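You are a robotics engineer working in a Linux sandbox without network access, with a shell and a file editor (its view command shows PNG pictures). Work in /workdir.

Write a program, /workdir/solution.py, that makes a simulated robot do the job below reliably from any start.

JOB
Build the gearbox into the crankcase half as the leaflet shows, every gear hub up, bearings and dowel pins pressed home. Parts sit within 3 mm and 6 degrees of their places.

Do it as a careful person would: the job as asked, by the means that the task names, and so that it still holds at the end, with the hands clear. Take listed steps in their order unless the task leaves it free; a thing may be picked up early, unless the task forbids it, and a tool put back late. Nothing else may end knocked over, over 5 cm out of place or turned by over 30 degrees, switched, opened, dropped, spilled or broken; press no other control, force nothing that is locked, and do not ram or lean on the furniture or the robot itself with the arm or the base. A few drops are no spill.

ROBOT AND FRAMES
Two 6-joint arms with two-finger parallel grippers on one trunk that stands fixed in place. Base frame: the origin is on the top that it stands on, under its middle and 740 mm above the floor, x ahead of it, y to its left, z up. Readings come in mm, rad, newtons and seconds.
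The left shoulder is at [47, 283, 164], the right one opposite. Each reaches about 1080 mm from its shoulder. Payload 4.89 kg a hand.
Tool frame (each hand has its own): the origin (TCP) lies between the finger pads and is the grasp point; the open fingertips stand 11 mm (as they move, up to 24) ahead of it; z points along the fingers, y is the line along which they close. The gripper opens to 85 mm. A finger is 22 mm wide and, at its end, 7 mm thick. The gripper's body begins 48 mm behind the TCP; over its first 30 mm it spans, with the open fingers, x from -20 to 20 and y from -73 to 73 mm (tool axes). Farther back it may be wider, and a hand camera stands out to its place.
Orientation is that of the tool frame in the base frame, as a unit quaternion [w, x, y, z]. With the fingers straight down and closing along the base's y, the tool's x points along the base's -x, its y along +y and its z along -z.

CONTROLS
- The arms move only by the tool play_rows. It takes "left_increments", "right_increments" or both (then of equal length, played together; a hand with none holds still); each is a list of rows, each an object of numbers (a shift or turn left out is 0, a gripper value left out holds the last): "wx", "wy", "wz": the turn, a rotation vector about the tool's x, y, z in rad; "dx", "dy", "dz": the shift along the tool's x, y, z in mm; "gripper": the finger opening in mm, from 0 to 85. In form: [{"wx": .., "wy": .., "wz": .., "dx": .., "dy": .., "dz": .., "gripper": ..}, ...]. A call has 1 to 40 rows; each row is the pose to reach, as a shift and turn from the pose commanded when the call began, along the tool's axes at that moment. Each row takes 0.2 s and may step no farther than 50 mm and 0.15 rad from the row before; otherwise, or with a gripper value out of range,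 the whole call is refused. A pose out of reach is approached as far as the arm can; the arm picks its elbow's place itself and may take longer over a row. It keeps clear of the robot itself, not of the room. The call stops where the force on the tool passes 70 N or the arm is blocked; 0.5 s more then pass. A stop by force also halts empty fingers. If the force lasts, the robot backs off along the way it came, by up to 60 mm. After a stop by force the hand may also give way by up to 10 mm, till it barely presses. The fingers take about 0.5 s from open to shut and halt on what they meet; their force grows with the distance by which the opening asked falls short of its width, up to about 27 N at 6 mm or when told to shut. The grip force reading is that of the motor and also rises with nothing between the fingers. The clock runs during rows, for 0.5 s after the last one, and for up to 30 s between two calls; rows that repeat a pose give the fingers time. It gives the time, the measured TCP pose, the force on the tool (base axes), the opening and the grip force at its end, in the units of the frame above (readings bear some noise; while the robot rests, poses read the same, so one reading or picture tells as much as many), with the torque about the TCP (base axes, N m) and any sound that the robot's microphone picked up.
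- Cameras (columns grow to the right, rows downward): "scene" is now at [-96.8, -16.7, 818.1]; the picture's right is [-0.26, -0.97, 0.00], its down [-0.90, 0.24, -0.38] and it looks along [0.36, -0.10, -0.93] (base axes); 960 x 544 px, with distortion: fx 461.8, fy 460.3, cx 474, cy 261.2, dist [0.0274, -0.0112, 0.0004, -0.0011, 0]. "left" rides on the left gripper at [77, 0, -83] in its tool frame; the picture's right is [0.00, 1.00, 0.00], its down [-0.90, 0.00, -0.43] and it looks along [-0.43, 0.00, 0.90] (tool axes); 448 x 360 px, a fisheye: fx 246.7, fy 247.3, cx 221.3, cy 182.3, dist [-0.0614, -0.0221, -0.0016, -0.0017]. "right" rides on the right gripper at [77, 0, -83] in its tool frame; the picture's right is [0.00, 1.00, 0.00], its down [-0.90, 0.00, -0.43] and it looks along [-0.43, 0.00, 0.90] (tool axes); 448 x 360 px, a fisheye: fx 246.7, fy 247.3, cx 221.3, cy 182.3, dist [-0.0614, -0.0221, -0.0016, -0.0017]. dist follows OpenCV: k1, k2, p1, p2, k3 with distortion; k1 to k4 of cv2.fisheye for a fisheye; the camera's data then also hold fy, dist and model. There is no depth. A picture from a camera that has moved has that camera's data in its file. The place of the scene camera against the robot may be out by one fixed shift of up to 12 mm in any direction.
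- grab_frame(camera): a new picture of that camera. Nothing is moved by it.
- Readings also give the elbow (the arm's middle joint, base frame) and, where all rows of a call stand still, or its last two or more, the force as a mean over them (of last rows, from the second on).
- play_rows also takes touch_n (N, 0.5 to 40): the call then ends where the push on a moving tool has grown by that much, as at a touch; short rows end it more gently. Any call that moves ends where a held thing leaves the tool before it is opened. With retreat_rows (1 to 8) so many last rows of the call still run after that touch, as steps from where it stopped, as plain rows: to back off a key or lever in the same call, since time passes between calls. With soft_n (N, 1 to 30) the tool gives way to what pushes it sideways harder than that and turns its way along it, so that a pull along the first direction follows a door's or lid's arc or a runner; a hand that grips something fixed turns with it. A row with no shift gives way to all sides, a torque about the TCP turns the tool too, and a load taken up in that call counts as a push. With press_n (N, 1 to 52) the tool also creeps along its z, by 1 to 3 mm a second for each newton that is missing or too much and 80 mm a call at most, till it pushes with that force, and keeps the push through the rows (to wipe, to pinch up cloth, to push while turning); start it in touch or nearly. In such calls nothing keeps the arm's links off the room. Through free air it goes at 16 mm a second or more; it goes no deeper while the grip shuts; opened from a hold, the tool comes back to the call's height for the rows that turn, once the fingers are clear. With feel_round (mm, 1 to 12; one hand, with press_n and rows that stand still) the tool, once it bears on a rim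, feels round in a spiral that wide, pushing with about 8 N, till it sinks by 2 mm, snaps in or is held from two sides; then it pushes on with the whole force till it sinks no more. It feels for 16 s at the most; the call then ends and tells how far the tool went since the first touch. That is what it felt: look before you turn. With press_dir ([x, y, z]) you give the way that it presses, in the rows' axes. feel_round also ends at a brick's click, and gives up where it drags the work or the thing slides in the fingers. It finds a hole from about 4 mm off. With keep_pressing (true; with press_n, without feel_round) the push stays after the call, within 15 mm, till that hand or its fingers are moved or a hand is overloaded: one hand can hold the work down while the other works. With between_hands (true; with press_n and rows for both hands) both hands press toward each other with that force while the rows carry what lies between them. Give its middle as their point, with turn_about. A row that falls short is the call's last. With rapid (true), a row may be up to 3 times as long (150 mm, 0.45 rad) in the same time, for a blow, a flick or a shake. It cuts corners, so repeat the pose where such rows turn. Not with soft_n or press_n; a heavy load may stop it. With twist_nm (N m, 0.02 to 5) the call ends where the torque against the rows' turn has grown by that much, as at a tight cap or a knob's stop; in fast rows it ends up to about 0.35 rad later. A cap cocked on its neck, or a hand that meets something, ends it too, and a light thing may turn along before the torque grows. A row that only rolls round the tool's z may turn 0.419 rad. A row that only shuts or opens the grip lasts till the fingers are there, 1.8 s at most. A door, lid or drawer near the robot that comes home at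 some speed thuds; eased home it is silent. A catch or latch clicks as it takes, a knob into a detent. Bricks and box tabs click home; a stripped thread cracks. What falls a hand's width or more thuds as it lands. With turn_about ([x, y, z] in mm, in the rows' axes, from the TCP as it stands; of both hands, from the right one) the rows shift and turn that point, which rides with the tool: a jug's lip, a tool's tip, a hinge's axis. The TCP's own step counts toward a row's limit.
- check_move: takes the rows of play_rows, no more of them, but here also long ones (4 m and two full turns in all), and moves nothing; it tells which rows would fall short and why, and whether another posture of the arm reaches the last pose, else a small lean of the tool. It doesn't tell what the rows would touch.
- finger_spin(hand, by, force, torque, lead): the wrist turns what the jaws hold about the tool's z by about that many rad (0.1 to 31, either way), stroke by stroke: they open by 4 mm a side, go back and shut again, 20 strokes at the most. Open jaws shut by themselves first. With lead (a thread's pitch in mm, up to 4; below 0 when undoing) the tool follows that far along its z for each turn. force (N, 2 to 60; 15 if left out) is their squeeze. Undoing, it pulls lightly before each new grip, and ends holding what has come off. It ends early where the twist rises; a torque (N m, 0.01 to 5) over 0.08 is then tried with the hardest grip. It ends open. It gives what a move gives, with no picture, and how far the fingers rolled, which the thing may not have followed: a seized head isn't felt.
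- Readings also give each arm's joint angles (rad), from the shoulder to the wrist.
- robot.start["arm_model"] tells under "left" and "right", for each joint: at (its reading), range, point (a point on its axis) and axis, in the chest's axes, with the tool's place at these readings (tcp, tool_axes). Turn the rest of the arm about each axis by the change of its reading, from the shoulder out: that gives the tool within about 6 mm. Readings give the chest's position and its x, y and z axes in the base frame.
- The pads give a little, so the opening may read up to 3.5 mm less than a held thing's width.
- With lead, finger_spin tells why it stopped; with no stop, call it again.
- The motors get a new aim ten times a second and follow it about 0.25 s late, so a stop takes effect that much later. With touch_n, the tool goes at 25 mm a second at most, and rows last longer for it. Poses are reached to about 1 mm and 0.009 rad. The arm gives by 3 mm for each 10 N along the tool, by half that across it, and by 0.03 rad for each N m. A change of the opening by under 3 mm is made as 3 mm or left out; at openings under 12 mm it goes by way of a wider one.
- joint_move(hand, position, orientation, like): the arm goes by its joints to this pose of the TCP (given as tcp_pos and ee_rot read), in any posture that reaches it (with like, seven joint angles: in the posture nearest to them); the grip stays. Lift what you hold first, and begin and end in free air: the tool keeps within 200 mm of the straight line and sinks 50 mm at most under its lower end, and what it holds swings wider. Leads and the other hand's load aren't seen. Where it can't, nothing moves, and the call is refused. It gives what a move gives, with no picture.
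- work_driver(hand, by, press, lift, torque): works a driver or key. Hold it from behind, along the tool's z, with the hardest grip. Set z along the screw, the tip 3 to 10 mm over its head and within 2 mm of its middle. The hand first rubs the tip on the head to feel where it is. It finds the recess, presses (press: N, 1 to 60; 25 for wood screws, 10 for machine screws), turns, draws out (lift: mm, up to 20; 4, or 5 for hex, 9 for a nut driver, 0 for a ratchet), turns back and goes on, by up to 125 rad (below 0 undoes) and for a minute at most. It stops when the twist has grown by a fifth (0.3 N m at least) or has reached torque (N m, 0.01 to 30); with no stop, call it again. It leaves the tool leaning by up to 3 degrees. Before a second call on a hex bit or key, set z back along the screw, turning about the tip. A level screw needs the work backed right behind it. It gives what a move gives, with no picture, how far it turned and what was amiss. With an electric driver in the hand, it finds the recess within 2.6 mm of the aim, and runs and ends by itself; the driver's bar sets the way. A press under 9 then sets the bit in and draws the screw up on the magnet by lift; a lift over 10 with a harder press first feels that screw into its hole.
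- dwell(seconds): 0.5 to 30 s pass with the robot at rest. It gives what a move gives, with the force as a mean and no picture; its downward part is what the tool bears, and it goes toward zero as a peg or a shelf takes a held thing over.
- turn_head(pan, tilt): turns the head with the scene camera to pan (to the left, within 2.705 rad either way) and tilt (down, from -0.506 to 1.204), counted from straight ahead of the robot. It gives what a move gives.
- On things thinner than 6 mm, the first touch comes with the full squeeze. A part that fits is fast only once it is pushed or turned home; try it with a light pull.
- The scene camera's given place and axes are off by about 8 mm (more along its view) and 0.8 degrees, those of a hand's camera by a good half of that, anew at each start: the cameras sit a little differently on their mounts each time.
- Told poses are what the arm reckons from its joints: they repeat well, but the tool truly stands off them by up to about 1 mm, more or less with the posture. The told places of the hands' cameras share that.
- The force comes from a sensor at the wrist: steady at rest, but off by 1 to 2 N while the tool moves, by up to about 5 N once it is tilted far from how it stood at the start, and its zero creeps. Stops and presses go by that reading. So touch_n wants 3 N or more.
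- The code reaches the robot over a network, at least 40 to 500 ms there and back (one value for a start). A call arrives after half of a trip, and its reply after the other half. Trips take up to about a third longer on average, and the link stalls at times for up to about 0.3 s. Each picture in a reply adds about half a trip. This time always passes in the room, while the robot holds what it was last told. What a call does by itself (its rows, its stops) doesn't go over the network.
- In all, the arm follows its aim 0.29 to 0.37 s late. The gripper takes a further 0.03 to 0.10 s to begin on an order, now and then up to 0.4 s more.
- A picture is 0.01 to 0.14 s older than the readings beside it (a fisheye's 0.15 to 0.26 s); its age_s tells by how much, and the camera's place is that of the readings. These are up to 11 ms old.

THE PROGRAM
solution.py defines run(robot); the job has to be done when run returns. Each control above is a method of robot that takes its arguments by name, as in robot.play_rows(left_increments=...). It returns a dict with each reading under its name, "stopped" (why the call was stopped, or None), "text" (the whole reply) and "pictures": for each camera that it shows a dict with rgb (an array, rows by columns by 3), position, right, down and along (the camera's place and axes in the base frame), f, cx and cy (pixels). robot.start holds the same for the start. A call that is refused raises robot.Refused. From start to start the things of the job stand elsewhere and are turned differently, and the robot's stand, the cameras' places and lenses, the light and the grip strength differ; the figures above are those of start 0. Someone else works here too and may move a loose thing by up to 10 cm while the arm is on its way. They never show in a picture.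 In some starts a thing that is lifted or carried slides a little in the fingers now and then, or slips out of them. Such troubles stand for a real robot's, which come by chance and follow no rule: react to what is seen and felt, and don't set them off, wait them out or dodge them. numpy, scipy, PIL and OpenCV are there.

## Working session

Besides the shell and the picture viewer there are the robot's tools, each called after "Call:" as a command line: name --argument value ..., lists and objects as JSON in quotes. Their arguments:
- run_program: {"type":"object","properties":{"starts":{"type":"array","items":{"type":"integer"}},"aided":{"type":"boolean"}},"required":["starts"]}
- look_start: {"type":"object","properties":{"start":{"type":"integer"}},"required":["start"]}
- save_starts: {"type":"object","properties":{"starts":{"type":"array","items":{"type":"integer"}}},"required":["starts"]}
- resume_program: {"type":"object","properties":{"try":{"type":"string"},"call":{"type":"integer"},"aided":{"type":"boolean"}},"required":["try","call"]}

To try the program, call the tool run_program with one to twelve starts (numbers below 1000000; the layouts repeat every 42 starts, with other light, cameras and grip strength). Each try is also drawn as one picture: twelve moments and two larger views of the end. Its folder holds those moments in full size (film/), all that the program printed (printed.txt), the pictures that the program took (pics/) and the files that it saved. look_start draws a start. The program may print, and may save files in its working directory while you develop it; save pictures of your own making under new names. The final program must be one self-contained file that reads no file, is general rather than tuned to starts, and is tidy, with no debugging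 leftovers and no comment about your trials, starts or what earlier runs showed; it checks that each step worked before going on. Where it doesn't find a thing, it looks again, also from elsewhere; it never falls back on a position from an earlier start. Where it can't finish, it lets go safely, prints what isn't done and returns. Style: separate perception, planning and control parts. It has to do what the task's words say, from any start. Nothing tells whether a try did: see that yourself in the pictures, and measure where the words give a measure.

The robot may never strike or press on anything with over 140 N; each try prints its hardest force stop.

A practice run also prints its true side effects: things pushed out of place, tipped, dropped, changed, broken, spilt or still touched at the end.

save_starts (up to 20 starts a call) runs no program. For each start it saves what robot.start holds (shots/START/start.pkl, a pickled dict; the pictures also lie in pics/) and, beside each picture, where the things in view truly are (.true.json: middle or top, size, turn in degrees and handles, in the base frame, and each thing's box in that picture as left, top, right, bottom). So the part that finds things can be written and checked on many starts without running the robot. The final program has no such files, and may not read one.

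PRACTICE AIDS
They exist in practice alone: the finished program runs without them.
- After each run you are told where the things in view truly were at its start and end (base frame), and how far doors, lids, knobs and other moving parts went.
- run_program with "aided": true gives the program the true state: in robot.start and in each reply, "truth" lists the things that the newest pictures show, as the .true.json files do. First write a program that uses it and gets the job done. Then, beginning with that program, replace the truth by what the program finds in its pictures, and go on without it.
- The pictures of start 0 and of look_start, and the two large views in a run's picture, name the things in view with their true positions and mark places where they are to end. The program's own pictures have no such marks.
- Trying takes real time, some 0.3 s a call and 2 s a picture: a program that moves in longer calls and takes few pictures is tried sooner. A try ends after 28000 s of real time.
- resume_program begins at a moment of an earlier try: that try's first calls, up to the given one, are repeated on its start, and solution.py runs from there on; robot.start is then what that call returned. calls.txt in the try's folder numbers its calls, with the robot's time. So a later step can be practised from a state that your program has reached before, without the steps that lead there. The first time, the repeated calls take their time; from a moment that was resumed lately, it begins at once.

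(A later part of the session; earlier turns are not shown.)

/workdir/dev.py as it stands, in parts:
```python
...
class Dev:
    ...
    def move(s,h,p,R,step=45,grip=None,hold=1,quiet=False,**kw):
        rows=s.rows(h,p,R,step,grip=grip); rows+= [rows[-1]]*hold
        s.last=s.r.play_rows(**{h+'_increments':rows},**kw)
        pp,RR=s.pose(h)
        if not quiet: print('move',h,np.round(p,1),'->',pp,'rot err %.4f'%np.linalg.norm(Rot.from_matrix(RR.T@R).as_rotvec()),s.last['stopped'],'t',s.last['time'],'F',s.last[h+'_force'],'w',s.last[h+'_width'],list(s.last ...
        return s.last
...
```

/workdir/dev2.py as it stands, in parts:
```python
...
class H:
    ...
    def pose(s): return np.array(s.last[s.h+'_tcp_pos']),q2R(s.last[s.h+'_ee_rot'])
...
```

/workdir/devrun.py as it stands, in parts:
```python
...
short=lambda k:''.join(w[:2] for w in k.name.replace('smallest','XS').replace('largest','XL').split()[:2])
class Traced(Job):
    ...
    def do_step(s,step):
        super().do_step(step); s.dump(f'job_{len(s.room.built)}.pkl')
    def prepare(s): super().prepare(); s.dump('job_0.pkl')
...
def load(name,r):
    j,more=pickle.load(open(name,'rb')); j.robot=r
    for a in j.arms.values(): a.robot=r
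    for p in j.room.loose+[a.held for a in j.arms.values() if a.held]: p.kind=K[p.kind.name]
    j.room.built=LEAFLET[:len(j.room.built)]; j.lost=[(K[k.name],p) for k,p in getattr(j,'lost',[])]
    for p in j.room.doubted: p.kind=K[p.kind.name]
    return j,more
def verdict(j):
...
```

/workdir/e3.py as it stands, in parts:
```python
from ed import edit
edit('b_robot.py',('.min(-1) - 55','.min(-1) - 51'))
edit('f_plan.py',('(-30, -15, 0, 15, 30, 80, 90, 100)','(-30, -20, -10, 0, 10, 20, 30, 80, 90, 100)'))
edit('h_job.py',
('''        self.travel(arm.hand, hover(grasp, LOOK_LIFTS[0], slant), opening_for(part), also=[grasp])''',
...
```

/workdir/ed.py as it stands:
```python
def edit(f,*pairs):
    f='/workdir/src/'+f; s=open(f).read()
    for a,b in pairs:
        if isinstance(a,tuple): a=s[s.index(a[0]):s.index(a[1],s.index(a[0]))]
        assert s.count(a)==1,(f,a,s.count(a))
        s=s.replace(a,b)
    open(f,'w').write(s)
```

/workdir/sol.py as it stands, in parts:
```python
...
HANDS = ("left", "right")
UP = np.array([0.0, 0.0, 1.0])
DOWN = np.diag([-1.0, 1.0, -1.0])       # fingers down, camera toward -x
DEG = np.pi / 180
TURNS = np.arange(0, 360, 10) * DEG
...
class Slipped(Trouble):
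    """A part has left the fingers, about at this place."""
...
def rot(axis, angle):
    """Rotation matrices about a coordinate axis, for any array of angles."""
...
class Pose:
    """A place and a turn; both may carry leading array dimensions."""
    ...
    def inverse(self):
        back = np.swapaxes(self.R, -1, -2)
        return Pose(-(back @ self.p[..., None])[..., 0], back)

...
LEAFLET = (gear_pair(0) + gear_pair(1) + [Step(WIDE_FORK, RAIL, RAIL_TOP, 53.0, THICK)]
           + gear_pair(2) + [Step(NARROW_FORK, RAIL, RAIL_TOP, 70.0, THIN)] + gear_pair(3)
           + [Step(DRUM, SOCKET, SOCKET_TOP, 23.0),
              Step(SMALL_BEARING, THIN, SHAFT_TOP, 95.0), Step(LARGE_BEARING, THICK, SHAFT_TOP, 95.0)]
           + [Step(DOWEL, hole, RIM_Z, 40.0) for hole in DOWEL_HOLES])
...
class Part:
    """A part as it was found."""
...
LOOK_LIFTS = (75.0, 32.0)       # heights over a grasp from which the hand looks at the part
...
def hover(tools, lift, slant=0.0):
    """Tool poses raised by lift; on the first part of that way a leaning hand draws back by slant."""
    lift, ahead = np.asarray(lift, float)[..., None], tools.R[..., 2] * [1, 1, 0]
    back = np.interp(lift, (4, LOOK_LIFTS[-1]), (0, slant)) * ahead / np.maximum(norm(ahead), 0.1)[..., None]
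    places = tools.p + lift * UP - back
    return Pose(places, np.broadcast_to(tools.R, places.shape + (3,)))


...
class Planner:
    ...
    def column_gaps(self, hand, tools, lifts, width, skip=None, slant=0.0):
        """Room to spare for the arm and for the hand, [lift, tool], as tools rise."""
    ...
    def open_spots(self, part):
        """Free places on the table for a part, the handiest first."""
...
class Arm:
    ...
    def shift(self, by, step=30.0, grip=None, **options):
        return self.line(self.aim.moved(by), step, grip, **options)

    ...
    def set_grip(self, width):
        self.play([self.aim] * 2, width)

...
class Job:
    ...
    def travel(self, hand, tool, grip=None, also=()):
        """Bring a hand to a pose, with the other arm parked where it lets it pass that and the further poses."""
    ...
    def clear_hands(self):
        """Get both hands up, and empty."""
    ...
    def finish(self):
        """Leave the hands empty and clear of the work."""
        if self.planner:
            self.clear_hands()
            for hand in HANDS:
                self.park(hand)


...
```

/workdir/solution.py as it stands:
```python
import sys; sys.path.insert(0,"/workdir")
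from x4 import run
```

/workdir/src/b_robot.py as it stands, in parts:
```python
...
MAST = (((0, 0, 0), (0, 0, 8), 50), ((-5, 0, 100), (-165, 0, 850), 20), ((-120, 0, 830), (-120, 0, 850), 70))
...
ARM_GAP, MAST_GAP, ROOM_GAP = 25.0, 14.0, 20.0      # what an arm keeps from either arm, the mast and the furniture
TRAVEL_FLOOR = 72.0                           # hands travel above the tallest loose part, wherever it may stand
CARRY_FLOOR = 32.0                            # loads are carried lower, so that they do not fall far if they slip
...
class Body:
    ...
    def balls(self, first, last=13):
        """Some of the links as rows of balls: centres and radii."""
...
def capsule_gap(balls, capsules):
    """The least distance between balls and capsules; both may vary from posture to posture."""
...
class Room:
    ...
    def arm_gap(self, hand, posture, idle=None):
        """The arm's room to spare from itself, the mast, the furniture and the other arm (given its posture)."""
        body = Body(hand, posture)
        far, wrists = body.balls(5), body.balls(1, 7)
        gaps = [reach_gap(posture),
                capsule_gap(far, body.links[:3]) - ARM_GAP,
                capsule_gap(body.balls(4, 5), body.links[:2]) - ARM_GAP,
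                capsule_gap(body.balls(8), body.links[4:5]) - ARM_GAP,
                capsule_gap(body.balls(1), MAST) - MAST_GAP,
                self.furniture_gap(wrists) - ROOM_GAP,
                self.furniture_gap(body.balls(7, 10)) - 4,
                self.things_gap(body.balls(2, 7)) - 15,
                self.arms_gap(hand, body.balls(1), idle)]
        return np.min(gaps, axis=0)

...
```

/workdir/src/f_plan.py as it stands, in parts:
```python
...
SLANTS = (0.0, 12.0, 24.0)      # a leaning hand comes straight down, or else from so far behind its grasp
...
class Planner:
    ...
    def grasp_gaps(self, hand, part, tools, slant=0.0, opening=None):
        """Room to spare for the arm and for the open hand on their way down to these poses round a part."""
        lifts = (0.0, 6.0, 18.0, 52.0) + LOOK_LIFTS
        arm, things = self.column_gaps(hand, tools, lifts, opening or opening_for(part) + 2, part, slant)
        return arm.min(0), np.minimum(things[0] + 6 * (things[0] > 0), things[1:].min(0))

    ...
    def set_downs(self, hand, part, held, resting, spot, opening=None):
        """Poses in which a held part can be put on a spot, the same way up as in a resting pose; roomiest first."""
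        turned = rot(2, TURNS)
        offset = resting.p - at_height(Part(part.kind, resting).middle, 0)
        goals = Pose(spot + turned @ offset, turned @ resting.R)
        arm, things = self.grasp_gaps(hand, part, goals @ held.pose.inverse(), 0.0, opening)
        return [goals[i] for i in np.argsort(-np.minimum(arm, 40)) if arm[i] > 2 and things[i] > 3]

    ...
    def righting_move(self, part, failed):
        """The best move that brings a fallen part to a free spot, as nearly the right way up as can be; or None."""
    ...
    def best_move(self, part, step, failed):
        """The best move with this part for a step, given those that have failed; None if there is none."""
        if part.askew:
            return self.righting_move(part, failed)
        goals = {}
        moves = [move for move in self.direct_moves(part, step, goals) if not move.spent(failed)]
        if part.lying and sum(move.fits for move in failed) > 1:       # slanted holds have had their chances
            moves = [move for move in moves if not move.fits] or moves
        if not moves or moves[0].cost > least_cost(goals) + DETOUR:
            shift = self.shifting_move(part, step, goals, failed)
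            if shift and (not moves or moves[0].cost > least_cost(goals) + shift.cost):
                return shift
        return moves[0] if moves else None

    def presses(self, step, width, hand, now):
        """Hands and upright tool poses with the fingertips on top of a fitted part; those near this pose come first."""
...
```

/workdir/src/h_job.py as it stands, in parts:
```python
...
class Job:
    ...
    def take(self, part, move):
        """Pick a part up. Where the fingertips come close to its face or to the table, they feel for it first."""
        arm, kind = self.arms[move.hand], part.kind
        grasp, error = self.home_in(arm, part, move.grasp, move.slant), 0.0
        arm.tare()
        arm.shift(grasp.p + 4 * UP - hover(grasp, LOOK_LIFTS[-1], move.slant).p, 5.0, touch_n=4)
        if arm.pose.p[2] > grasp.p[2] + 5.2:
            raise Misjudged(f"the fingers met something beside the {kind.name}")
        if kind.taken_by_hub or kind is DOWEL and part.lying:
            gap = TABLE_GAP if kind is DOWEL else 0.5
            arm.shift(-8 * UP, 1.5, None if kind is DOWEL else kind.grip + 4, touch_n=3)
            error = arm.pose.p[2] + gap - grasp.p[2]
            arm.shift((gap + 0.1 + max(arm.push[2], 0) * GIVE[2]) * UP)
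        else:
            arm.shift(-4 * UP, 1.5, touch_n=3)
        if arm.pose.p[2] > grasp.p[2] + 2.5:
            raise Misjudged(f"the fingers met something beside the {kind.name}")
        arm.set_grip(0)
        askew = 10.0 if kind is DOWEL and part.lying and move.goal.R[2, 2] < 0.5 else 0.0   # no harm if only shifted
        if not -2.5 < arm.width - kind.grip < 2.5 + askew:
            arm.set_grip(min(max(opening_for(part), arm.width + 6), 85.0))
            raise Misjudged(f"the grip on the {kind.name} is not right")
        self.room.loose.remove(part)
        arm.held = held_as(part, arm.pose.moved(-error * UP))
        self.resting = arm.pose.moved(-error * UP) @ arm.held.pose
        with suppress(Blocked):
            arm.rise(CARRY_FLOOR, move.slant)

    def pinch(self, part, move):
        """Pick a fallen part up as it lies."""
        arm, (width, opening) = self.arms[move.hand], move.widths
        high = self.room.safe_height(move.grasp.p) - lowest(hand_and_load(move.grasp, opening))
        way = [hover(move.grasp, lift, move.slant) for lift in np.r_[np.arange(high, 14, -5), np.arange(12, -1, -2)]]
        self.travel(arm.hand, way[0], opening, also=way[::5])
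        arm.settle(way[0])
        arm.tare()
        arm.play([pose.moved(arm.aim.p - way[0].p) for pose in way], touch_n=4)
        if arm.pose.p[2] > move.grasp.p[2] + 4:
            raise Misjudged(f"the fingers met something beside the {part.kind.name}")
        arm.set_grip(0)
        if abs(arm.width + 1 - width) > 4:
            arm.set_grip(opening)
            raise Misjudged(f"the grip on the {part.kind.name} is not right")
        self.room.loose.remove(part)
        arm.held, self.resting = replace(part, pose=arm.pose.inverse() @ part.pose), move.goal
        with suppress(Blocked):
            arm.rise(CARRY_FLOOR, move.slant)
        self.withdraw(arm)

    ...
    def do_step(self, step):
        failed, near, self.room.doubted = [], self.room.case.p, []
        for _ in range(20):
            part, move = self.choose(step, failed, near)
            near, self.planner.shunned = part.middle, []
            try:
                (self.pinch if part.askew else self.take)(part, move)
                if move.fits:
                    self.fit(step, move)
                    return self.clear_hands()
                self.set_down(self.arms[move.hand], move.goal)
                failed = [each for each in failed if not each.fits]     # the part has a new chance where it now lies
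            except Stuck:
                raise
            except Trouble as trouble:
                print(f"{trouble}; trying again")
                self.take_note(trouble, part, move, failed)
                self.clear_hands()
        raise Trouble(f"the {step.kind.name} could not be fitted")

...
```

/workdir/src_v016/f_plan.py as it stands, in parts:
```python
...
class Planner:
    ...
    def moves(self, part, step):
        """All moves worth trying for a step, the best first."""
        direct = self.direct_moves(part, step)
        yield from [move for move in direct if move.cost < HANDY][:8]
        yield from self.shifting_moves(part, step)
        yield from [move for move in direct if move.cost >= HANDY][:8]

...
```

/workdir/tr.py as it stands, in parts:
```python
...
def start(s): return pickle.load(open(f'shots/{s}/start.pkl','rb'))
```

```bash
cd /workdir && cat > e1.py <<'E'
from ed import edit
edit('b_robot.py',("""                capsule_gap(body.balls(1), MAST) - MAST_GAP,
""","""                capsule_gap(body.balls(1), MAST) - MAST_GAP,
                capsule_gap(body.balls(2, 3), MAST) - UPPER_ARM_GAP,
"""),("""TRAVEL_FLOOR = 72.0 ""","""UPPER_ARM_GAP = 53.0                          # the robot keeps its upper arms farther from the mast
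TRAVEL_FLOOR = 72.0 """))
edit('f_plan.py',("""        return moves[0] if moves else None

    def presses""","""        return moves[0] if moves else self.righting_move(part, failed)

    def presses"""),
("""        arm, things = self.grasp_gaps(hand, part, goals @ held.pose.inverse(), 0.0, opening)""",
"""        arm, things = self.grasp_gaps(hand, part, goals @ held.pose.inverse(), SLANTS[-1] * held.askew, opening)"""))
edit('h_job.py',("(self.pinch if part.askew else self.take)","(self.pinch if move.widths else self.take)"),
("replace(part, pose=arm.pose.inverse() @ part.pose), move.goal","replace(move.held, pose=arm.pose.inverse() @ part.pose), move.goal"))
E
python e1.py && python build.py && cat k1.py && export OMP_NUM_THREADS=1 && (timeout 560 python t6.py $(seq 0 20) > o1.txt 2>&1 & timeout 560 python t6.py $(seq 21 41) > o2.txt 2>&1; wait); cat o1.txt o2.txt | sed 's/ [lr][0-9]*\(+[0-9]*\)\?\((~)\)\?//g'
```

```text
from devrun import *
import glob
from data import sheet,label
def cases(pat='runs/029_*'):
    out=[]
    for d in sorted(glob.glob(pat)):
        shots,_=pickle.load(open(d+'/shots.pkl','rb'))
        for f in sorted(glob.glob(d+'/askew_*.pkl')):
            j,more=load(f,None); lo,hi=more['shots']; pics=[]
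            for sh in shots[lo:hi]:
                p=Picture(sh['data']); cam=sh['cam']; st=sh['state']
                if cam in HANDS: p.correct(j.arms[cam].mount)
                for h in HANDS:
                    w,x,y,z=st[h+'_ee_rot']; pose=Pose(np.array(st[h+'_tcp_pos'],float),Rotation.from_quat([x,y,z,w]).as_matrix())
                    c,r=Body(h,posture_of(h,pose)).balls(1,7 if h==cam else 13); m=8 if cam in HANDS else 22
                    p.hide(c,r+m)
                    if h==cam: p.hide(*finger_balls(pose,st[h+'_width']))
                c,r=mast_balls(); p.hide(c,r+m-8)
                p.cam=cam; pics.append(p)
            out.append(dict(name=d[-7:].strip('t_')+f[-6:-4],job=j,pics=pics,truth=more['truth'],kind=K[more['kind']],where=more['where']))
    return out
def crop(p,c,half=70,n=200):
    u=p.project(c); s=half/ (norm(c-p.pose.p)/p.focal[0]); M=np.array([[n/2/s,0,n/2-u[0]*n/2/s],[0,n/2/s,n/2-u[1]*n/2/s]])
    return cv2.warpAffine((255*(p.rgb[...,::-1]/255)**0.75).astype(np.uint8),M,(n,n),flags=cv2.INTER_CUBIC),M
if __name__=='__main__':
    C=cases(); print(len(C)); print(C[0]['truth']); ims=[]
    for i,c in enumerate(C):
        t=c['truth']; print(i,c['name'],c['kind'].name,np.array(t['centre'])-c['job'].room.case.p,t['tilt'],t['yaw'],len(c['pics']))
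        if int(sys.argv[1])<=i<int(sys.argv[2]):
            hp=[p for p in c['pics'] if p.cam!='scene'][:3]
            ims+=[label(crop(p,np.array(t['centre'],float))[0],f"{i} {short(c['kind'])} {t['tilt']}") for p in hp]+[np.zeros((200,200,3),np.uint8)]*(3-len(hp))
    sheet(ims,6)
0 [155. -42.]r [smsi] 26
1 [304. 408.]r [smbl] [shdr] [dopis] 27
2 [255. 158.]r [smbl] [XLbl] [shdr] 34
3 [305. 207.]r [smba] [dopis] 25
4 [305. 208.]r [wish] [XLbl] [shdr] 36
5 [255. 157.]r [labl] [dopiU] 26
6 [205.   8.]r [smbl] [smsi] 26
7 [305. 208.]r [smbl] 26
8 [305. 207.]r 19
9 [255. 157.]r [shdr] 26
10 [ 205. -192.]r [XLsi] [lasi] [smsi] [dopi] 29
11 [205.   8.]r [smbl] [smsi] 34
12 [255. 158.]r 18
13 [304. 208.]r [smbl] [XLbl] 22
14 [205.   8.]r [XLsi] [lasi] [smsi] 30
15 [255. 158.]r [labls] [XSsi] [dopis] 38
16 [254. 158.]r 16
17 [204.   7.]r [lasi] [smsi] [smba] 33
18 [305. 207.]r [dopi] 29
19 [205.   8.]r [smsi] [dopi] 30
21 [205. 108.]r [laba] 33
22 [255. 108.]r [XSbl] 28
23 [305. 208.]r 22
24 [305. 208.]r [smbas] 20
25 [ 205. -192.]r [lasi] [smsi] [dopiU] 18
26 [204. -92.]r [lasi] [smsi] 21
27 [204. -92.]r [lasi] [smsi] [XLbls] [XSsi] [dopi] 32
28 [205.   7.]r [XLsi] [smsi] [dopiU] 26
29 [205. -92.]r [smbl] [wish] [smbas] 28
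30 [205.   8.]r [smsis] [XSsi] 32
31 [255. 108.]r 27
32 [204.   8.]r [nash] [smba] 35
33 [205.   8.]r [XLsi] [lasi] [dopi] 39
34 [ 204. -192.]r [lasi] [smsi] [XSsi] [dopiU] 19
35 [304. 208.]r [labls] 22
36 [204.   8.]r [smsi] [dopiU] 23
37 [205. -92.]r [lasi] [smsi] [XSsi] 25
38 [204. -92.]r [lasis] [wish] [smsis] [smba] [laba] 29
39 [204.   8.]r [XSbls] [smbl] [smsi] 30
40 [205.   8.]r [smsi] 31
```

```bash
cd /workdir && cat runs/029_start*/solution.py | head -3; ls *.py; cat x3.py; python k1.py 0 0 2>&1 | cut -c1-100 | head -40
```

```text
import sys; sys.path.insert(0,"/workdir")
from x3 import run
import sys; sys.path.insert(0,"/workdir")
a1.py
a10.py
a11.py
a12.py
a13.py
a14.py
a15.py
a16.py
a2.py
a3.py
a4.py
a5.py
a6.py
a7.py
a8.py
a9.py
b1.py
b2.py
b3.py
b4.py
ba.py
build.py
crops.py
data.py
dev.py
dev2.py
devrun.py
drops.py
e1.py
e2.py
e3.py
ed.py
endview.py
k1.py
k2.py
k3.py
k4.py
k5.py
k6.py
k7.py
k8.py
keep_v1.py
kin0.py
lay.py
m1.py
m2.py
m3.py
m4.py
m5.py
mont.py
old_thread.py
pics.py
sol.py
solution.py
t1.py
t10.py
t11.py
t12.py
t13.py
t14.py
t15.py
t16.py
t17.py
t2.py
t3.py
t4.py
t5.py
t6.py
t7.py
t8.py
t9.py
tr.py
u1.py
u2.py
u3.py
u4.py
x1.py
x2.py
x3.py
x4.py
from devrun import *
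class Fell(Exception): pass
def truth_of(j,kind,hand,where):
    r=j.robot
    for cam in (hand,'scene'):
        r.grab_frame(camera=cam); o=r.seen.get(kind.name,[])
        if len(o)>=(2 if kind is DOWEL else 1) or o and norm(o[0]['centre'][:2]-where[:2])<120: return min(o,key=lambda t:norm(t['centre'][:2]-where[:2]))
@logged
def run(r):
    j=Traced(r); j.prepare(); rng=np.random.default_rng(int(r.start['left_tcp_pos'][0]*10)); records=[]
    for step in LEAFLET:
        try:
            for _ in range(3):
                part,move=j.choose(step,[],None); j.take(part,move); arm=j.arms[move.hand]
                if move.fits: break
                j.set_down(arm,move.goal)
            kind=step.kind; hand=move.hand; play=arm.play; share=rng.uniform(0.15,1.0)
            def cut(poses,*a,**k):
                del arm.play; poses=list(poses)[:40]; arm.held=None; n=int(np.clip(share*len(poses),1,len(poses)-2))
                steps=[arm.aim.inverse()@p for p in poses[:n+3]]; rows=[dict(zip(ROW_KEYS,map(float,np.r_[t.p,to_rotvec(t.R)]))) for t in steps]; rows[n-1]['gripper']=min(arm.width+10,85)
                arm.read(r.play_rows(**{hand+'_increments':rows})); arm.aim=arm.pose; arm.play([arm.aim]*4,0); raise Fell(poses[n-1].p)
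            arm.play=cut
            try: j.carry_over(step,move)
            except Fell as e: where=e.args[0]
            t=truth_of(j,kind,hand,where)
            if t is None: j.overview(); t=truth_of(j,kind,hand,where)
            if t is None: print('DROP',short(kind),f'{share:.2f}',where-j.room.case.p,'UNSEEN'); continue
            c=np.array(t['centre'],float); lying=45<t['tilt']<135
            flat=(t['tilt']<4 or kind.family in('bearing','dowel') and t['tilt']>176) and abs(c[2]-kind.height/2)<1.2 or kind in(DOWEL,DRUM) and abs(t['tilt']-90)<8 and abs(c[2]-kind.radius)<1.5
            print('DROP',short(kind),f'{share:.2f}',where-j.room.case.p,'->',c-j.room.case.p,t['tilt'],'flat' if flat else 'ASKEW')
            if flat: j.room.loose+=[replace(part_of(t),pixel=1.0)]*(kind is not DOWEL)
            else:
                j.room.loose.append(Part(BLOCK,level_pose(*c[:2],0,c[2]),1.0,1.0))
                r.tag='askew'; first=len(r.shots); j.overview()
                h,views=max(((h,j.planner.views_round(h,c,3)) for h in (hand,other(hand))),key=lambda v:len(v[1]))
                for tool in views:
                    with suppress(Trouble): j.travel(h,tool,85.0); j.picture(h)
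                j.dump(f'askew_{len(records)}.pkl',shots=(first,len(r.shots)),truth=t,kind=kind.name,where=where); records.append(t); r.tag=''
                j.room.loose.pop(); j.room.loose=[p for p in j.room.loose if norm(p.middle[:2]-c[:2])>p.kind.radius+kind.radius+10 or p.kind is BLOCK]
            j.clear_hands()
        except Trouble as e:
            print('TROUBLE',e); arm.__dict__.pop('play',None); j.clear_hands()
35
{'name': 'smallest black gear', 'centre': [343.0, 351.0, 19.0], 'size': [25.0, 25.0, 17.0], 'yaw': 1
0 start12_0 smallest black gear [ 87.8 193.5  19. ] 0 166.0 4
1 start12_1 large silver gear [-107.2  -82.5    9. ] 180 49.0 4
2 start12_2 wide shift fork [  8.8 -45.5  33. ] 13 -160.0 4
3 start12_3 large black gear [-97.2  63.5   9. ] 180 -153.0 4
4 start12_4 narrow shift fork [299.8 280.5   4. ] 167 156.0 4
5 start12_5 smallest silver gear [   4.8 -196.5   17. ] 21 7.0 4
6 start12_6 dowel pin [13.8 45.5 27. ] 90 -155.0 4
7 start16_0 smallest black gear [ 68.6 222.   13. ] 90 -71.0 4
8 start16_1 largest silver gear [ 120.6 -128.    12. ] 5 -21.0 4
9 start16_2 large silver gear [ 13.6 -60.   52. ] 38 -95.0 4
10 start16_3 small silver gear [-17.4 -47.   60. ] 76 26.0 4
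11 start16_4 smallest silver gear [-216.4  -64.     9. ] 180 0.0 4
12 start23_0 largest silver gear [  83.9 -163.1   20. ] 17 46.0 4
13 start23_1 large silver gear [-1270.1 -1639.1  -706. ] 90 48.0 1
14 start23_2 wide shift fork [  70.9 -112.1   13. ] 21 -151.0 4
15 start23_3 large black gear [19.9  4.9 34. ] 156 28.0 4
16 start23_4 smallest silver gear [-281.1 -115.1    9. ] 180 -40.0 4
17 start23_5 shift drum [ 57.9 -23.1  45. ] 107 122.0 4
18 start31_0 largest silver gear [  78.2 -180.    11. ] 4 -115.0 4
19 start31_1 wide shift fork [186.2 -76.    4. ] 167 -84.0 4
20 start31_2 large black gear [21.2 37.  41. ] 125 87.0 4
21 start31_3 small silver gear [ -33.8 -146.    15. ] 15 -95.0 4
22 start31_4 largest black gear [19.2 54.  53. ] 22 -174.0 4
23 start31_5 smallest silver gear [  30.2 -189.    19. ] 0 -47.0 4
24 start31_6 large ball bearing [  17.2 -161.    28. ] 19 146.0 4
25 start31_7 dowel pin [ 31.2 -44.   27. ] 90 -180.0 4
26 start7_0 smallest black gear [  9.5 -58.3  35. ] 90 -87.0 4
27 start7_1 small black gear [-1166.5    21.7  -722. ] 90 -15.0 1
28 start7_2 large silver gear [ -50.5 -356.3    9. ] 180 60.0 4
29 start7_3 wide shift fork [ 107.5 -125.3   14. ] 90 112.0 4
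30 start7_4 smallest silver gear [ 108.5 -110.3   17. ] 23 -96.0 4
31 start7_5 large ball bearing [-68.5 -54.3  20. ] 90 109.0 4
32 start8_0 large silver gear [ 100.9 -256.5    9. ] 180 -105.0 4
33 start8_1 large black gear [ 9.9 75.5 57. ] 0 -128.0 4
34 start8_2 small silver gear [ 12.9 -85.5  57. ] 0 7.0 4
Traceback (most recent call last):
  File "/workdir/k1.py", line 32, in <module>
    sheet(ims,6)
```

```bash
cd /workdir && cat > x5.py <<'E'
"dev: parts are dropped from a tilted hand, then the normal recovery"
from devrun import *
class Flipper(Traced):
    def carry_over(s,step,move):
        if not hasattr(s,'rng'): s.rng=np.random.default_rng(int(s.robot.start['left_tcp_pos'][0]*10)); s.tried=set()
        arm=s.arms[move.hand]; hand=move.hand
        if step in s.tried or s.rng.random()>(0.6 if step.kind.jaws else 0.3): s.tried.add(step); return super().carry_over(step,move)
        s.tried.add(step); part=Part(step.kind,s.resting)
        for spot in s.planner.open_spots(part):
            R=rot(2,TURNS)@rot(1,100*DEG)@DOWN; R=np.concatenate([R,rot(2,TURNS)@rot(1,-100*DEG)@DOWN])
            tools=Pose(spot+110*UP+0*R[:,0],R); a,t=s.planner.column_gaps(hand,tools,(0.0,),arm.width+10); g=np.minimum(a[0],t[0]-10); i=np.argmax(g)
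            if g[i]<5: continue
            try: s.travel(hand,tools[i])
            except NoWay: continue
            arm.held=None; arm.set_grip(min(arm.width+14,85)); print('   DROP',short(step.kind),spot-s.room.case.p); raise Slipped(step.kind,arm.pose.p)
        print('   no flip'); return super().carry_over(step,move)
@logged
def run(r):
    j=Flipper(r); j.prepare()
    for step in LEAFLET[:10]:
        try: j.do_step(step)
        except Trouble as e:
            print('GAVE UP',e); j.clear_hands(); break
    j.finish(); verdict(j)
E
printf 'import sys; sys.path.insert(0,"/workdir")\nfrom x5 import run\n' > solution.py
```

```text
(no output)
```

Call:
run_program --starts '[130,131,132,133]' --aided true

```text
start 130: the program ran to its end; ended at 872 s after 338 calls; force stops 0; side effects: none; picture: runs/033_start130/film.png
truly, at the start (base frame, mm): smallest black gear middle [531.0, 481.0, 9.0], turned 3.0 degrees; largest silver gear middle [383.0, -181.0, 9.0], turned -165.0 degrees; small black gear middle [469.0, 247.0, 9.0], turned -48.0 degrees; large silver gear middle [141.0, -4.0, 9.0], turned -100.0 degrees; large black gear middle [154.0, 306.0, 9.0], turned 101.0 degrees; small silver gear middle [434.0, -45.0, 9.0], turned -155.0 degrees; largest black gear middle [210.0, 611.0, 9.0], turned -35.0 degrees; smallest silver gear middle [451.0, 91.0, 9.0], turned -166.0 degrees; wide shift fork middle [221.0, 118.0, 8.0], turned -179.0 degrees; narrow shift fork middle [378.0, 374.0, 8.0], turned 120.0 degrees; shift drum middle [272.0, 462.0, 35.0], turned -144.0 degrees; small ball bearing middle [448.0, 466.0, 5.0], turned -59.0 degrees; large ball bearing middle [329.0, 15.0, 6.0], turned 49.0 degrees; dowel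 pin middle [181.0, 191.0, 5.0], turned -8.0 degrees; dowel pin middle [439.0, 405.0, 5.0], turned 44.0 degrees; gearbox leaflet middle [645.0, 199.0, 133.0], turned -90.0 degrees
truly, at the end (base frame, mm): smallest black gear middle [305.0, 234.0, 35.0], turned 67.0 degrees; largest silver gear middle [305.0, 182.0, 35.0], turned 75.0 degrees; small black gear middle [305.0, 234.0, 52.0], turned -71.0 degrees; large silver gear middle [305.0, 181.0, 52.0], turned 131.0 degrees; large black gear middle [305.0, 234.0, 69.0], turned 37.0 degrees; small silver gear middle [305.0, 182.0, 69.0], turned -36.0 degrees; largest black gear middle [305.0, 234.0, 86.0], turned -86.0 degrees; smallest silver gear middle [305.0, 182.0, 86.0], turned -46.0 degrees; wide shift fork middle [330.0, 196.0, 61.0], turned -150.0 degrees; narrow shift fork middle [331.0, 220.0, 78.0], turned 150.0 degrees; shift drum middle [272.0, 462.0, 35.0], turned -144.0 degrees; small ball bearing middle [448.0, 466.0, 5.0], turned -59.0 degrees; large ball bearing middle [329.0, 15.0, 6.0], turned 49.0 degrees; dowel pin middle [181.0, 191.0, 5.0], turned -8.0 degrees; dowel pin middle [439.0, 405.0, 5.0], turned 44.0 degrees

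start 131: the program ran to its end; ended at 618 s after 289 calls; force stops 0; side effects: none; picture: runs/033_start131/film.png
truly, at the start (base frame, mm): smallest black gear middle [491.0, 458.0, 9.0], turned 179.0 degrees; largest silver gear middle [335.0, -174.0, 9.0], turned -65.0 degrees; small black gear middle [123.0, 193.0, 9.0], turned -163.0 degrees; large silver gear middle [367.0, -30.0, 9.0], turned 51.0 degrees; large black gear middle [281.0, 468.0, 9.0], turned 70.0 degrees; small silver gear middle [146.0, -48.0, 9.0], turned 159.0 degrees; largest black gear middle [15.0, 224.0, 9.0], turned -87.0 degrees; smallest silver gear middle [183.0, -134.0, 9.0], turned -104.0 degrees; wide shift fork middle [457.0, -163.0, 8.0], turned -52.0 degrees; narrow shift fork middle [160.0, 69.0, 8.0], turned 17.0 degrees; shift drum middle [379.0, 360.0, 35.0], turned 6.0 degrees; small ball bearing middle [401.0, 422.0, 5.0], turned 173.0 degrees; large ball bearing middle [359.0, 258.0, 6.0], turned 60.0 degrees; dowel pin middle [166.0, 278.0, 5.0], turned -86.0 degrees; dowel pin middle [204.0, 348.0, 5.0], turned 77.0 degrees; gearbox leaflet middle [588.0, 170.0, 133.0], turned -90.0 degrees
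truly, at the end (base frame, mm): largest silver gear middle [255.0, 132.0, 35.0], turned -6.0 degrees; large silver gear middle [255.0, 132.0, 52.0], turned 111.0 degrees; large black gear middle [255.0, 184.0, 69.0], turned 88.0 degrees; small silver gear middle [255.0, 132.0, 69.0], turned -140.0 degrees; largest black gear middle [255.0, 184.0, 86.0], turned -47.0 degrees; smallest silver gear middle [255.0, 131.0, 86.0], turned -45.0 degrees; wide shift fork middle [280.0, 146.0, 61.0], turned -151.0 degrees; narrow shift fork middle [281.0, 170.0, 78.0], turned 150.0 degrees; shift drum middle [379.0, 360.0, 35.0], turned 6.0 degrees; small ball bearing middle [401.0, 422.0, 5.0], turned 173.0 degrees; large ball bearing middle [359.0, 258.0, 6.0], turned 60.0 degrees; dowel pin middle [166.0, 278.0, 5.0], turned -86.0 degrees; dowel pin middle [204.0, 348.0, 5.0], turned 77.0 degrees

start 132: the program ran to its end; ended at 702 s after 338 calls; force stops 0; side effects: none; picture: runs/033_start132/film.png
truly, at the start (base frame, mm): smallest black gear middle [302.0, 176.0, 9.0], turned -105.0 degrees; largest silver gear middle [359.0, -348.0, 9.0], turned -30.0 degrees; small black gear middle [133.0, 314.0, 9.0], turned -138.0 degrees; large silver gear middle [168.0, -181.0, 9.0], turned -78.0 degrees; large black gear middle [108.0, 98.0, 9.0], turned 17.0 degrees; small silver gear middle [194.0, -368.0, 9.0], turned 150.0 degrees; largest black gear middle [382.0, 324.0, 9.0], turned 139.0 degrees; smallest silver gear middle [332.0, -22.0, 9.0], turned -76.0 degrees; wide shift fork middle [48.0, -173.0, 8.0], turned -157.0 degrees; narrow shift fork middle [368.0, 60.0, 8.0], turned -27.0 degrees; shift drum middle [255.0, -188.0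, 35.0], turned -90.0 degrees; small ball bearing middle [290.0, 257.0, 5.0], turned -138.0 degrees; large ball bearing middle [323.0, -252.0, 6.0], turned 106.0 degrees; dowel pin middle [450.0, 219.0, 5.0], turned -160.0 degrees; dowel pin middle [239.0, 249.0, 5.0], turned 6.0 degrees; gearbox leaflet middle [540.0, -33.0, 133.0], turned -87.0 degrees
truly, at the end (base frame, mm): smallest black gear middle [205.0, 34.0, 35.0], turned 16.0 degrees; largest silver gear middle [205.0, -18.0, 35.0], turned 51.0 degrees; small black gear middle [205.0, 34.0, 52.0], turned -146.0 degrees; large silver gear middle [205.0, -18.0, 52.0], turned 3.0 degrees; large black gear middle [205.0, 34.0, 69.0], turned 127.0 degrees; small silver gear middle [205.0, -18.0, 69.0], turned 32.0 degrees; largest black gear middle [205.0, 34.0, 86.0], turned -112.0 degrees; smallest silver gear middle [205.0, -18.0, 86.0], turned -125.0 degrees; wide shift fork middle [230.0, -4.0, 61.0], turned -150.0 degrees; narrow shift fork middle [231.0, 20.0, 78.0], turned 151.0 degrees; shift drum middle [255.0, -188.0, 35.0], turned -90.0 degrees; small ball bearing middle [290.0, 257.0, 5.0], turned -138.0 degrees; large ball bearing middle [323.0, -252.0, 6.0], turned 106.0 degrees; dowel pin middle [450.0, 219.0, 5.0], turned -160.0 degrees; dowel pin middle [239.0, 249.0, 5.0], turned 6.0 degrees

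start 133: the program ran to its end; ended at 744 s after 336 calls; force stops 0; side effects: none; picture: runs/033_start133/film.png
truly, at the start (base frame, mm): smallest black gear middle [378.0, 59.0, 9.0], turned 129.0 degrees; largest silver gear middle [372.0, -77.0, 9.0], turned 9.0 degrees; small black gear middle [113.0, 310.0, 9.0], turned -23.0 degrees; large silver gear middle [106.0, -1.0, 9.0], turned -97.0 degrees; large black gear middle [105.0, 230.0, 9.0], turned 49.0 degrees; small silver gear middle [233.0, -72.0, 9.0], turned -25.0 degrees; largest black gear middle [426.0, 463.0, 9.0], turned -121.0 degrees; smallest silver gear middle [563.0, -70.0, 9.0], turned -122.0 degrees; wide shift fork middle [463.0, 111.0, 8.0], turned 32.0 degrees; narrow shift fork middle [456.0, 14.0, 8.0], turned 177.0 degrees; shift drum middle [452.0, 316.0, 35.0], turned -127.0 degrees; small ball bearing middle [198.0, 355.0, 5.0], turned 101.0 degrees; large ball bearing middle [146.0, 143.0, 6.0], turned 130.0 degrees; dowel pin middle [289.0, 406.0, 5.0], turned 173.0 degrees; dowel pin middle [297.0, 367.0, 5.0], turned -48.0 degrees; gearbox leaflet middle [629.0, 214.0, 133.0], turned -92.0 degrees
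truly, at the end (base frame, mm): largest silver gear middle [305.0, 182.0, 35.0], turned 60.0 degrees; small black gear middle [305.0, 235.0, 52.0], turned -101.0 degrees; large silver gear middle [305.0, 182.0, 52.0], turned 132.0 degrees; large black gear middle [305.0, 235.0, 69.0], turned 99.0 degrees; small silver gear middle [305.0, 182.0, 69.0], turned 25.0 degrees; largest black gear middle [305.0, 234.0, 86.0], turned 97.0 degrees; smallest silver gear middle [305.0, 182.0, 86.0], turned -63.0 degrees; wide shift fork middle [330.0, 196.0, 61.0], turned -150.0 degrees; narrow shift fork middle [331.0, 220.0, 78.0], turned 150.0 degrees; shift drum middle [452.0, 316.0, 35.0], turned -127.0 degrees; small ball bearing middle [198.0, 355.0, 5.0], turned 101.0 degrees; large ball bearing middle [146.0, 143.0, 6.0], turned 130.0 degrees; dowel pin middle [289.0, 406.0, 5.0], turned 173.0 degrees; dowel pin middle [297.0, 367.0, 5.0], turned -48.0 degrees
```

```bash
cd /workdir; for s in 130 131 132 133; do echo == $s; grep -h "DROP\|no flip\|examine\|pinch\|trying again\|GAVE\|VERDICT\|Traceback\|!!" runs/033_start$s/log.txt | grep -v "left the tool\|stock" | cut -c1-210; done
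```

```text
== 130
the smallest black gear has slipped out; trying again
   examine XSbl [184.8 216.5   0. ] -> (np.float64(0.86), [205.0, 215.0, 9.0], 2) err [0.3 0.4 0.2] 0 pics 21 25 cpu 24
the small black gear has slipped out; trying again
   examine smbl [164.3  39.4   0. ] -> (np.float64(0.96), [158.0, 47.0, 8.0], 1) err [-1.1  0.8  1. ] 0 pics 31 35 cpu 28
   no flip
the wide shift fork lies otherwise than thought; trying again
   no flip
   no flip
   no flip
VERDICT ['shdr:[-108.   254.7  -23. ] 0 -144.0', 'smba:[143.5 232.1 -95. ] 0 -59.0', 'laba:[  24.7 -166.4  -95. ] 0 49.0', 'dopi:[-123.8  -99.8  -45. ] 90 -8.0', 'dopi:[-123.    74.8  -45. ] 90 -8.0']
== 131
   no flip
   no flip
VERDICT ['XSbl:unseen', 'smbl:unseen', 'shdr:[ 47.8 202.9 -23. ] 0 6.0', 'smba:[145.2 238.2 -95. ] 0 173.0', 'laba:[103.6 126.7 -95. ] 0 60.0', 'dopi:[-90.1  37.2 -45. ] 90 -86.0', 'dopi:[-89.  211.8 -45. ] 90 
== 132
the fingers met something beside the narrow shift fork; trying again
   examine nash [163.7  51.6   0. ] -> (np.float64(1.14), [164.0, 52.0, 9.0], 2) err [-0.9  0.1 -1.2] 0 pics 39 43 cpu 45
   no flip
VERDICT ['shdr:[ -25.8 -196.9  -23. ] 0 -90.0', 'smba:[ 85.  222.4 -95. ] 0 -138.0', 'laba:[ 117.6 -234.1  -95. ] 0 106.0', 'dopi:[ 34.4 157.5 -45. ] 90 6.0', 'dopi:[ 33.1 332.1 -45. ] 90 6.0']
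== 133
   no flip
   no flip
   no flip
   no flip
the largest black gear has slipped out; trying again
   examine XLbl [ 65.  145.2   0. ] -> (np.float64(0.97), [81.0, 175.0, 8.0], 0) err [ 1.  -1.5  0.8] 0 pics 37 41 cpu 25
the smallest silver gear has slipped out; trying again
   examine XSsi [ 257.2 -278.6    0. ] -> (np.float64(0.88), [258.0, -278.0, 10.0], 5) err [ 0.2 -0.5 -1. ] 0 pics 45 49 cpu 36
VERDICT ['XSbl:unseen', 'shdr:[ 71.4 107.7 -23. ] 0 -127.0', 'smba:[-107.1  120.1  -95. ] 0 101.0', 'laba:[-158.9  -39.4  -95. ] 0 130.0', 'dopi:[ -8.4  75.2 -45. ] 90 -48.0', 'dopi:[ -7.6 249.8 -45. ] 90 -48.0
```

```bash
cd /workdir && grep -B12 -A3 "fingers met" runs/033_start132/log.txt | cut -c1-170; grep dumped runs/033_start131/log.txt | head -8; cat > u5.py <<'E'
from devrun import *
j,_=load('runs/033_start131/job_0.pkl',None); pl=j.planner
part=[p for p in j.room.loose if p.kind is LEAFLET[1].kind][0]
for spot in pl.open_spots(part)[:4]:
  for hand in HANDS:
    o=[]
    for tilt in (70,80,90,100,110):
      for z in (90,130):
        R=np.concatenate([rot(2,TURNS)@rot(1,s*tilt*DEG)@DOWN for s in (1,-1)])
        tools=Pose(spot+z*UP+0*R[:,0],R); a,t=pl.column_gaps(hand,tools,(0.0,),40); o.append((tilt,z,int(np.minimum(a[0],t[0]-10).max())))
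    print(spot.round(),hand,o)
E
python u5.py
```

```text
      [238] r n5 [204.9, -18.1, 142.7] F [-0.4, 0.1, -0.2] w 24.0 t 486.4  
dumped job_7.pkl after call 238 t 486.4 cpu 43
narrow shift fork: left fit cost 1.1 at [369.6  61.7   8. ] drop 0.0 tilt 0 cpu 2 t 486.4
      [239] r n14 [44.8, -196.8, 592.2] F [-0.3, 0.0, 0.0] w 24.0 t 492.4  
      [240] l n14 [346.9, 72.1, 104.6] F [0.1, 0.3, 0.2] w 27.6 t 496.0  
      [241] pic left #37
      [242] l n5 [346.9, 71.2, 61.5] F [0.3, -0.2, 0.3] w 27.6 t 498.8  
      [243] pic left #38
      [244] l n1 [347.7, 71.4, 61.3] F [0.1, -0.3, 0.5] w 27.6 t 500.5  
      [245] l n1 [347.5, 70.4, 62.4] F [0.4, -0.2, 0.0] w 27.6 t 501.5  
   found 0.71 [-0.9  0.1  0. ] 0.5 grasp z 29.9 n 9
      [246] l n6t4 [347.5, 70.4, 35.3] F [0.0, 0.0, 0.5] w 27.6 t 503.4  
the fingers met something beside the narrow shift fork; trying again
      [247] l n6 [347.0, 70.6, 98.6] F [0.1, -0.1, 0.3] w 27.6 t 505.4  
dumped lost_247.pkl after call 247 t 505.4 cpu 46
      [248] l n20 [379.1, 62.5, 121.7] F [0.3, -0.2, 0.2] w 85.2 t 510.3  
dumped job_0.pkl after call 41 t 101.9 cpu 20
dumped job_1.pkl after call 62 t 150.5 cpu 22
dumped job_2.pkl after call 83 t 194.7 cpu 24
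dumped job_3.pkl after call 107 t 244.6 cpu 27
dumped job_4.pkl after call 129 t 291.7 cpu 29
dumped job_5.pkl after call 152 t 340.9 cpu 35
dumped job_6.pkl after call 189 t 416.1 cpu 44
dumped job_7.pkl after call 211 t 457.2 cpu 47
[ 334. -183.    0.] left [(70, 90, 24), (70, 130, 42), (80, 90, -109), (80, 130, 0), (90, 90, -109), (90, 130, -109), (100, 90, -109), (100, 130, -109), (110, 90, -109), (110, 130, -109)]
[ 334. -183.    0.] right [(70, 90, 47), (70, 130, 69), (80, 90, 33), (80, 130, 61), (90, 90, 17), (90, 130, 43), (100, 90, -109), (100, 130, 18), (110, 90, -109), (110, 130, -109)]
[ 373. -243.    0.] left [(70, 90, 22), (70, 130, 44), (80, 90, -109), (80, 130, 3), (90, 90, -109), (90, 130, -109), (100, 90, -109), (100, 130, -109), (110, 90, -109), (110, 130, -109)]
[ 373. -243.    0.] right [(70, 90, 43), (70, 130, 43), (80, 90, 22), (80, 130, 37), (90, 90, 10), (90, 130, 25), (100, 90, -109), (100, 130, 12), (110, 90, -109), (110, 130, -109)]
[ 294. -123.    0.] left [(70, 90, 45), (70, 130, 77), (80, 90, 27), (80, 130, 61), (90, 90, 10), (90, 130, 32), (100, 90, -109), (100, 130, 14), (110, 90, -109), (110, 130, -109)]
[ 294. -123.    0.] right [(70, 90, 48), (70, 130, 83), (80, 90, 30), (80, 130, 66), (90, 90, 16), (90, 130, 50), (100, 90, -109), (100, 130, 18), (110, 90, -109), (110, 130, -109)]
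[254. -42.   0.] left [(70, 90, 49), (70, 130, 83), (80, 90, 31), (80, 130, 64), (90, 90, 9), (90, 130, 47), (100, 90, -109), (100, 130, 18), (110, 90, -109), (110, 130, -109)]
[254. -42.   0.] right [(70, 90, 50), (70, 130, 84), (80, 90, 33), (80, 130, 71), (90, 90, 12), (90, 130, 50), (100, 90, -109), (100, 130, 18), (110, 90, -109), (110, 130, -109)]
```

```bash
cd /workdir && cat > e1.py <<'E'
from ed import edit
edit('h_job.py',("""        arm.shift(grasp.p + 4 * UP - hover(grasp, LOOK_LIFTS[-1], move.slant).p, 5.0, touch_n=4)
        if arm.pose.p[2] > grasp.p[2] + 5.2:
""","""        free = arm.shift(grasp.p + 4 * UP - hover(grasp, LOOK_LIFTS[-1], move.slant).p, 5.0, touch_n=4)
        if not free and arm.pose.p[2] > grasp.p[2] + 5.2:
"""))
E
python e1.py; python build.py; cat > x5.py <<'E'
"dev: parts are dropped from a tilted hand, then the normal recovery"
from devrun import *
class Flipper(Traced):
    which=(1,2,4,5,7)
    def carry_over(s,step,move):
        if not hasattr(s,'tried'): s.tried=set()
        arm=s.arms[move.hand]; hand=move.hand
        if step in s.tried or LEAFLET.index(step) not in s.which: return super().carry_over(step,move)
        s.tried.add(step); part=Part(step.kind,s.resting)
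        for tilt,z in ((105,125),(100,130),(90,90)):
          for spot in s.planner.open_spots(part)[:6]:
            R=np.concatenate([rot(2,TURNS)@rot(1,a*tilt*DEG)@DOWN for a in (1,-1)])
            tools=Pose(spot+z*UP+0*R[:,0],R); a,t=s.planner.column_gaps(hand,tools,(0.0,),arm.width+10); g=np.minimum(a[0],t[0]-10); i=np.argmax(g)
            if g[i]<5: continue
            try: s.travel(hand,tools[i])
            except NoWay: continue
            arm.held=None; arm.set_grip(min(arm.width+14,85)); print('   DROP',short(step.kind),spot-s.room.case.p,tilt); raise Slipped(step.kind,arm.pose.p)
        print('   no flip'); return super().carry_over(step,move)
@logged
def run(r):
    j,_=load('/workdir/runs/033_start131/job_0.pkl',r); j.__class__=Flipper
    for step in LEAFLET[:8]:
        try: j.do_step(step)
        except Trouble as e:
            print('GAVE UP',e); j.clear_hands(); break
    j.finish(); verdict(j)
E
sed -n 38,44p runs/033_start131/calls.txt | cut -c1-150
```

```text
38 93.0 s grab_frame
39 99.5 s play_rows
40 101.9 s play_rows
41 102.1 s grab_frame
42 107.7 s play_rows
43 111.9 s play_rows
44 112.2 s grab_frame
```

Call:
resume_program --try "033_start131" --call 41 --aided true

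```text
start 131: the program ran to its end; ended at 1473 s after 431 calls; force stops 0; side effects: none; picture: runs/034_start131/film.png
truly, at the start (base frame, mm): smallest black gear middle [491.0, 458.0, 9.0], turned 179.0 degrees; largest silver gear middle [335.0, -174.0, 9.0], turned -65.0 degrees; small black gear middle [123.0, 193.0, 9.0], turned -163.0 degrees; large silver gear middle [367.0, -30.0, 9.0], turned 51.0 degrees; large black gear middle [281.0, 468.0, 9.0], turned 70.0 degrees; small silver gear middle [146.0, -48.0, 9.0], turned 159.0 degrees; largest black gear middle [15.0, 224.0, 9.0], turned -87.0 degrees; smallest silver gear middle [183.0, -134.0, 9.0], turned -104.0 degrees; wide shift fork middle [457.0, -163.0, 8.0], turned -52.0 degrees; narrow shift fork middle [160.0, 69.0, 8.0], turned 17.0 degrees; shift drum middle [379.0, 360.0, 35.0], turned 6.0 degrees; small ball bearing middle [401.0, 422.0, 5.0], turned 173.0 degrees; large ball bearing middle [359.0, 258.0, 6.0], turned 60.0 degrees; dowel pin middle [166.0, 278.0, 5.0], turned -86.0 degrees; dowel pin middle [204.0, 348.0, 5.0], turned 77.0 degrees; gearbox leaflet middle [588.0, 170.0, 133.0], turned -90.0 degrees
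truly, at the end (base frame, mm): largest silver gear middle [255.0, 131.0, 35.0], turned 115.0 degrees; small black gear middle [255.0, 184.0, 52.0], turned -150.0 degrees; large silver gear middle [255.0, 131.0, 52.0], turned 110.0 degrees; large black gear middle [255.0, 185.0, 69.0], turned -66.0 degrees; small silver gear middle [255.0, 131.0, 69.0], turned -139.0 degrees; largest black gear middle [15.0, 224.0, 9.0], turned -87.0 degrees; smallest silver gear middle [183.0, -134.0, 9.0], turned -104.0 degrees; wide shift fork middle [280.0, 146.0, 61.0], turned -151.0 degrees; narrow shift fork middle [281.0, 170.0, 78.0], turned 150.0 degrees; shift drum middle [379.0, 360.0, 35.0], turned 6.0 degrees; small ball bearing middle [401.0, 422.0, 5.0], turned 173.0 degrees; large ball bearing middle [359.0, 258.0, 6.0], turned 60.0 degrees; dowel pin middle [166.0, 278.0, 5.0], turned -86.0 degrees; dowel pin middle [204.0, 348.0, 5.0], turned 77.0 degrees
```

```bash
cd /workdir; grep -h "DROP\|no flip\|examine\|pinch\|trying again\|GAVE\|VERDICT\|Traceback\|!!" runs/034_start131/log.txt | grep -v "left the tool\|stock" | cut -c1-190
```

```text
   DROP XLsi [  38.3 -280.2    0. ] 100
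the largest silver gear has slipped out; trying again
   examine XLsi [  38.4 -280.1    0. ] -> (np.float64(0.94), [6.0, -161.0, 9.0], 0) err [-1.2  0.6  0.4] 0 pics 5 13 cpu 55
   DROP smbl [  -1.2 -200.     0. ] 100
the small black gear has slipped out; trying again
   examine smbl [  -2.2 -199.9    0. ] -> (np.float64(0.86), [5.0, -202.0, 8.0], 179) err [-0.8  0.7  1. ] 180 pics 17 21 cpu 31
   pinch (38.0, 52.0) hand 65 part 65
   examine smbl [  -1.2 -200.     0. ] -> (np.float64(0.97), [9.0, -217.0, 8.0], 1) err [-0.2  0.2  1. ] 0 pics 21 25 cpu 35
   DROP wish [  98.8 -200.6    0. ] 100
the wide shift fork has slipped out; trying again
   examine wish [  98.6 -199.9    0. ] -> (np.float64(1.05), [105.0, -211.0, 5.0], 169) err [-0.9  0.5 -0.8] 167 pics 31 35 cpu 48
   pinch (17.4, 31.4) hand 60 part 50
   examine wish [  98.7 -220.6    0. ] -> (np.float64(1.12), [97.0, -230.0, 9.0], 1) err [-1.   0.5 -1.2] 0 pics 35 39 cpu 58
   DROP labl [122.2 359.3   0. ] 100
the large black gear has slipped out; trying again
   examine labl [121.9 359.4   0. ] -> (np.float64(0.88), [171.0, 294.0, 9.0], 2) err [-1.   0.3  0. ] 0 pics 45 53 cpu 81
   DROP nash [  38.7 -220.2    0. ] 100
the narrow shift fork has slipped out; trying again
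   examine nash [  37.8 -220.4    0. ] -> None err [-339.4  334.8    4. ] 20 pics 59 63 cpu 1
      [366] l n12 [9.0, 238.9, 150.4] F [-1.0, -0.3, 1.1] w 85.1 t 1275.7  !!SHORT row 12 (row 12: the arm would meet the robot's body; short by 11.0 mm and 0.017 rad) 
      [367] l n3 [8.9, 238.9, 150.4] F [-0.8, -0.5, 1.1] w 85.1 t 1276.7  !!SHORT row 1 (row 1: the arm would meet the robot's body; short by 4.0 mm and 0.0 rad) 
   examine nash [-281.1  110.8    0. ] -> (np.float64(0.97), [-276.0, 114.0, 12.0], 20) err [-1.5  0.2 -0.5] 20 pics 64 66 cpu 142
   pinch (17.4, 31.4) hand 10 part 0
   examine nash [  38.7 -220.2    0. ] -> (np.float64(1.1), [39.0, -221.0, 9.0], 4) err [-0.3  1.6 -0.8] 0 pics 66 70 cpu 54
VERDICT ['XSbl:unseen', 'XLbl:[-240.8   40.2  -76.5] 0 -87.0', 'XSsi:[ -72.4 -265.3  -76.5] 0 -104.0', 'shdr:[ 47.8 202.9 -23. ] 0 6.0', 'smba:[145.2 238.2 -95. ] 0 173.0', 'laba:[103.6 126.
```

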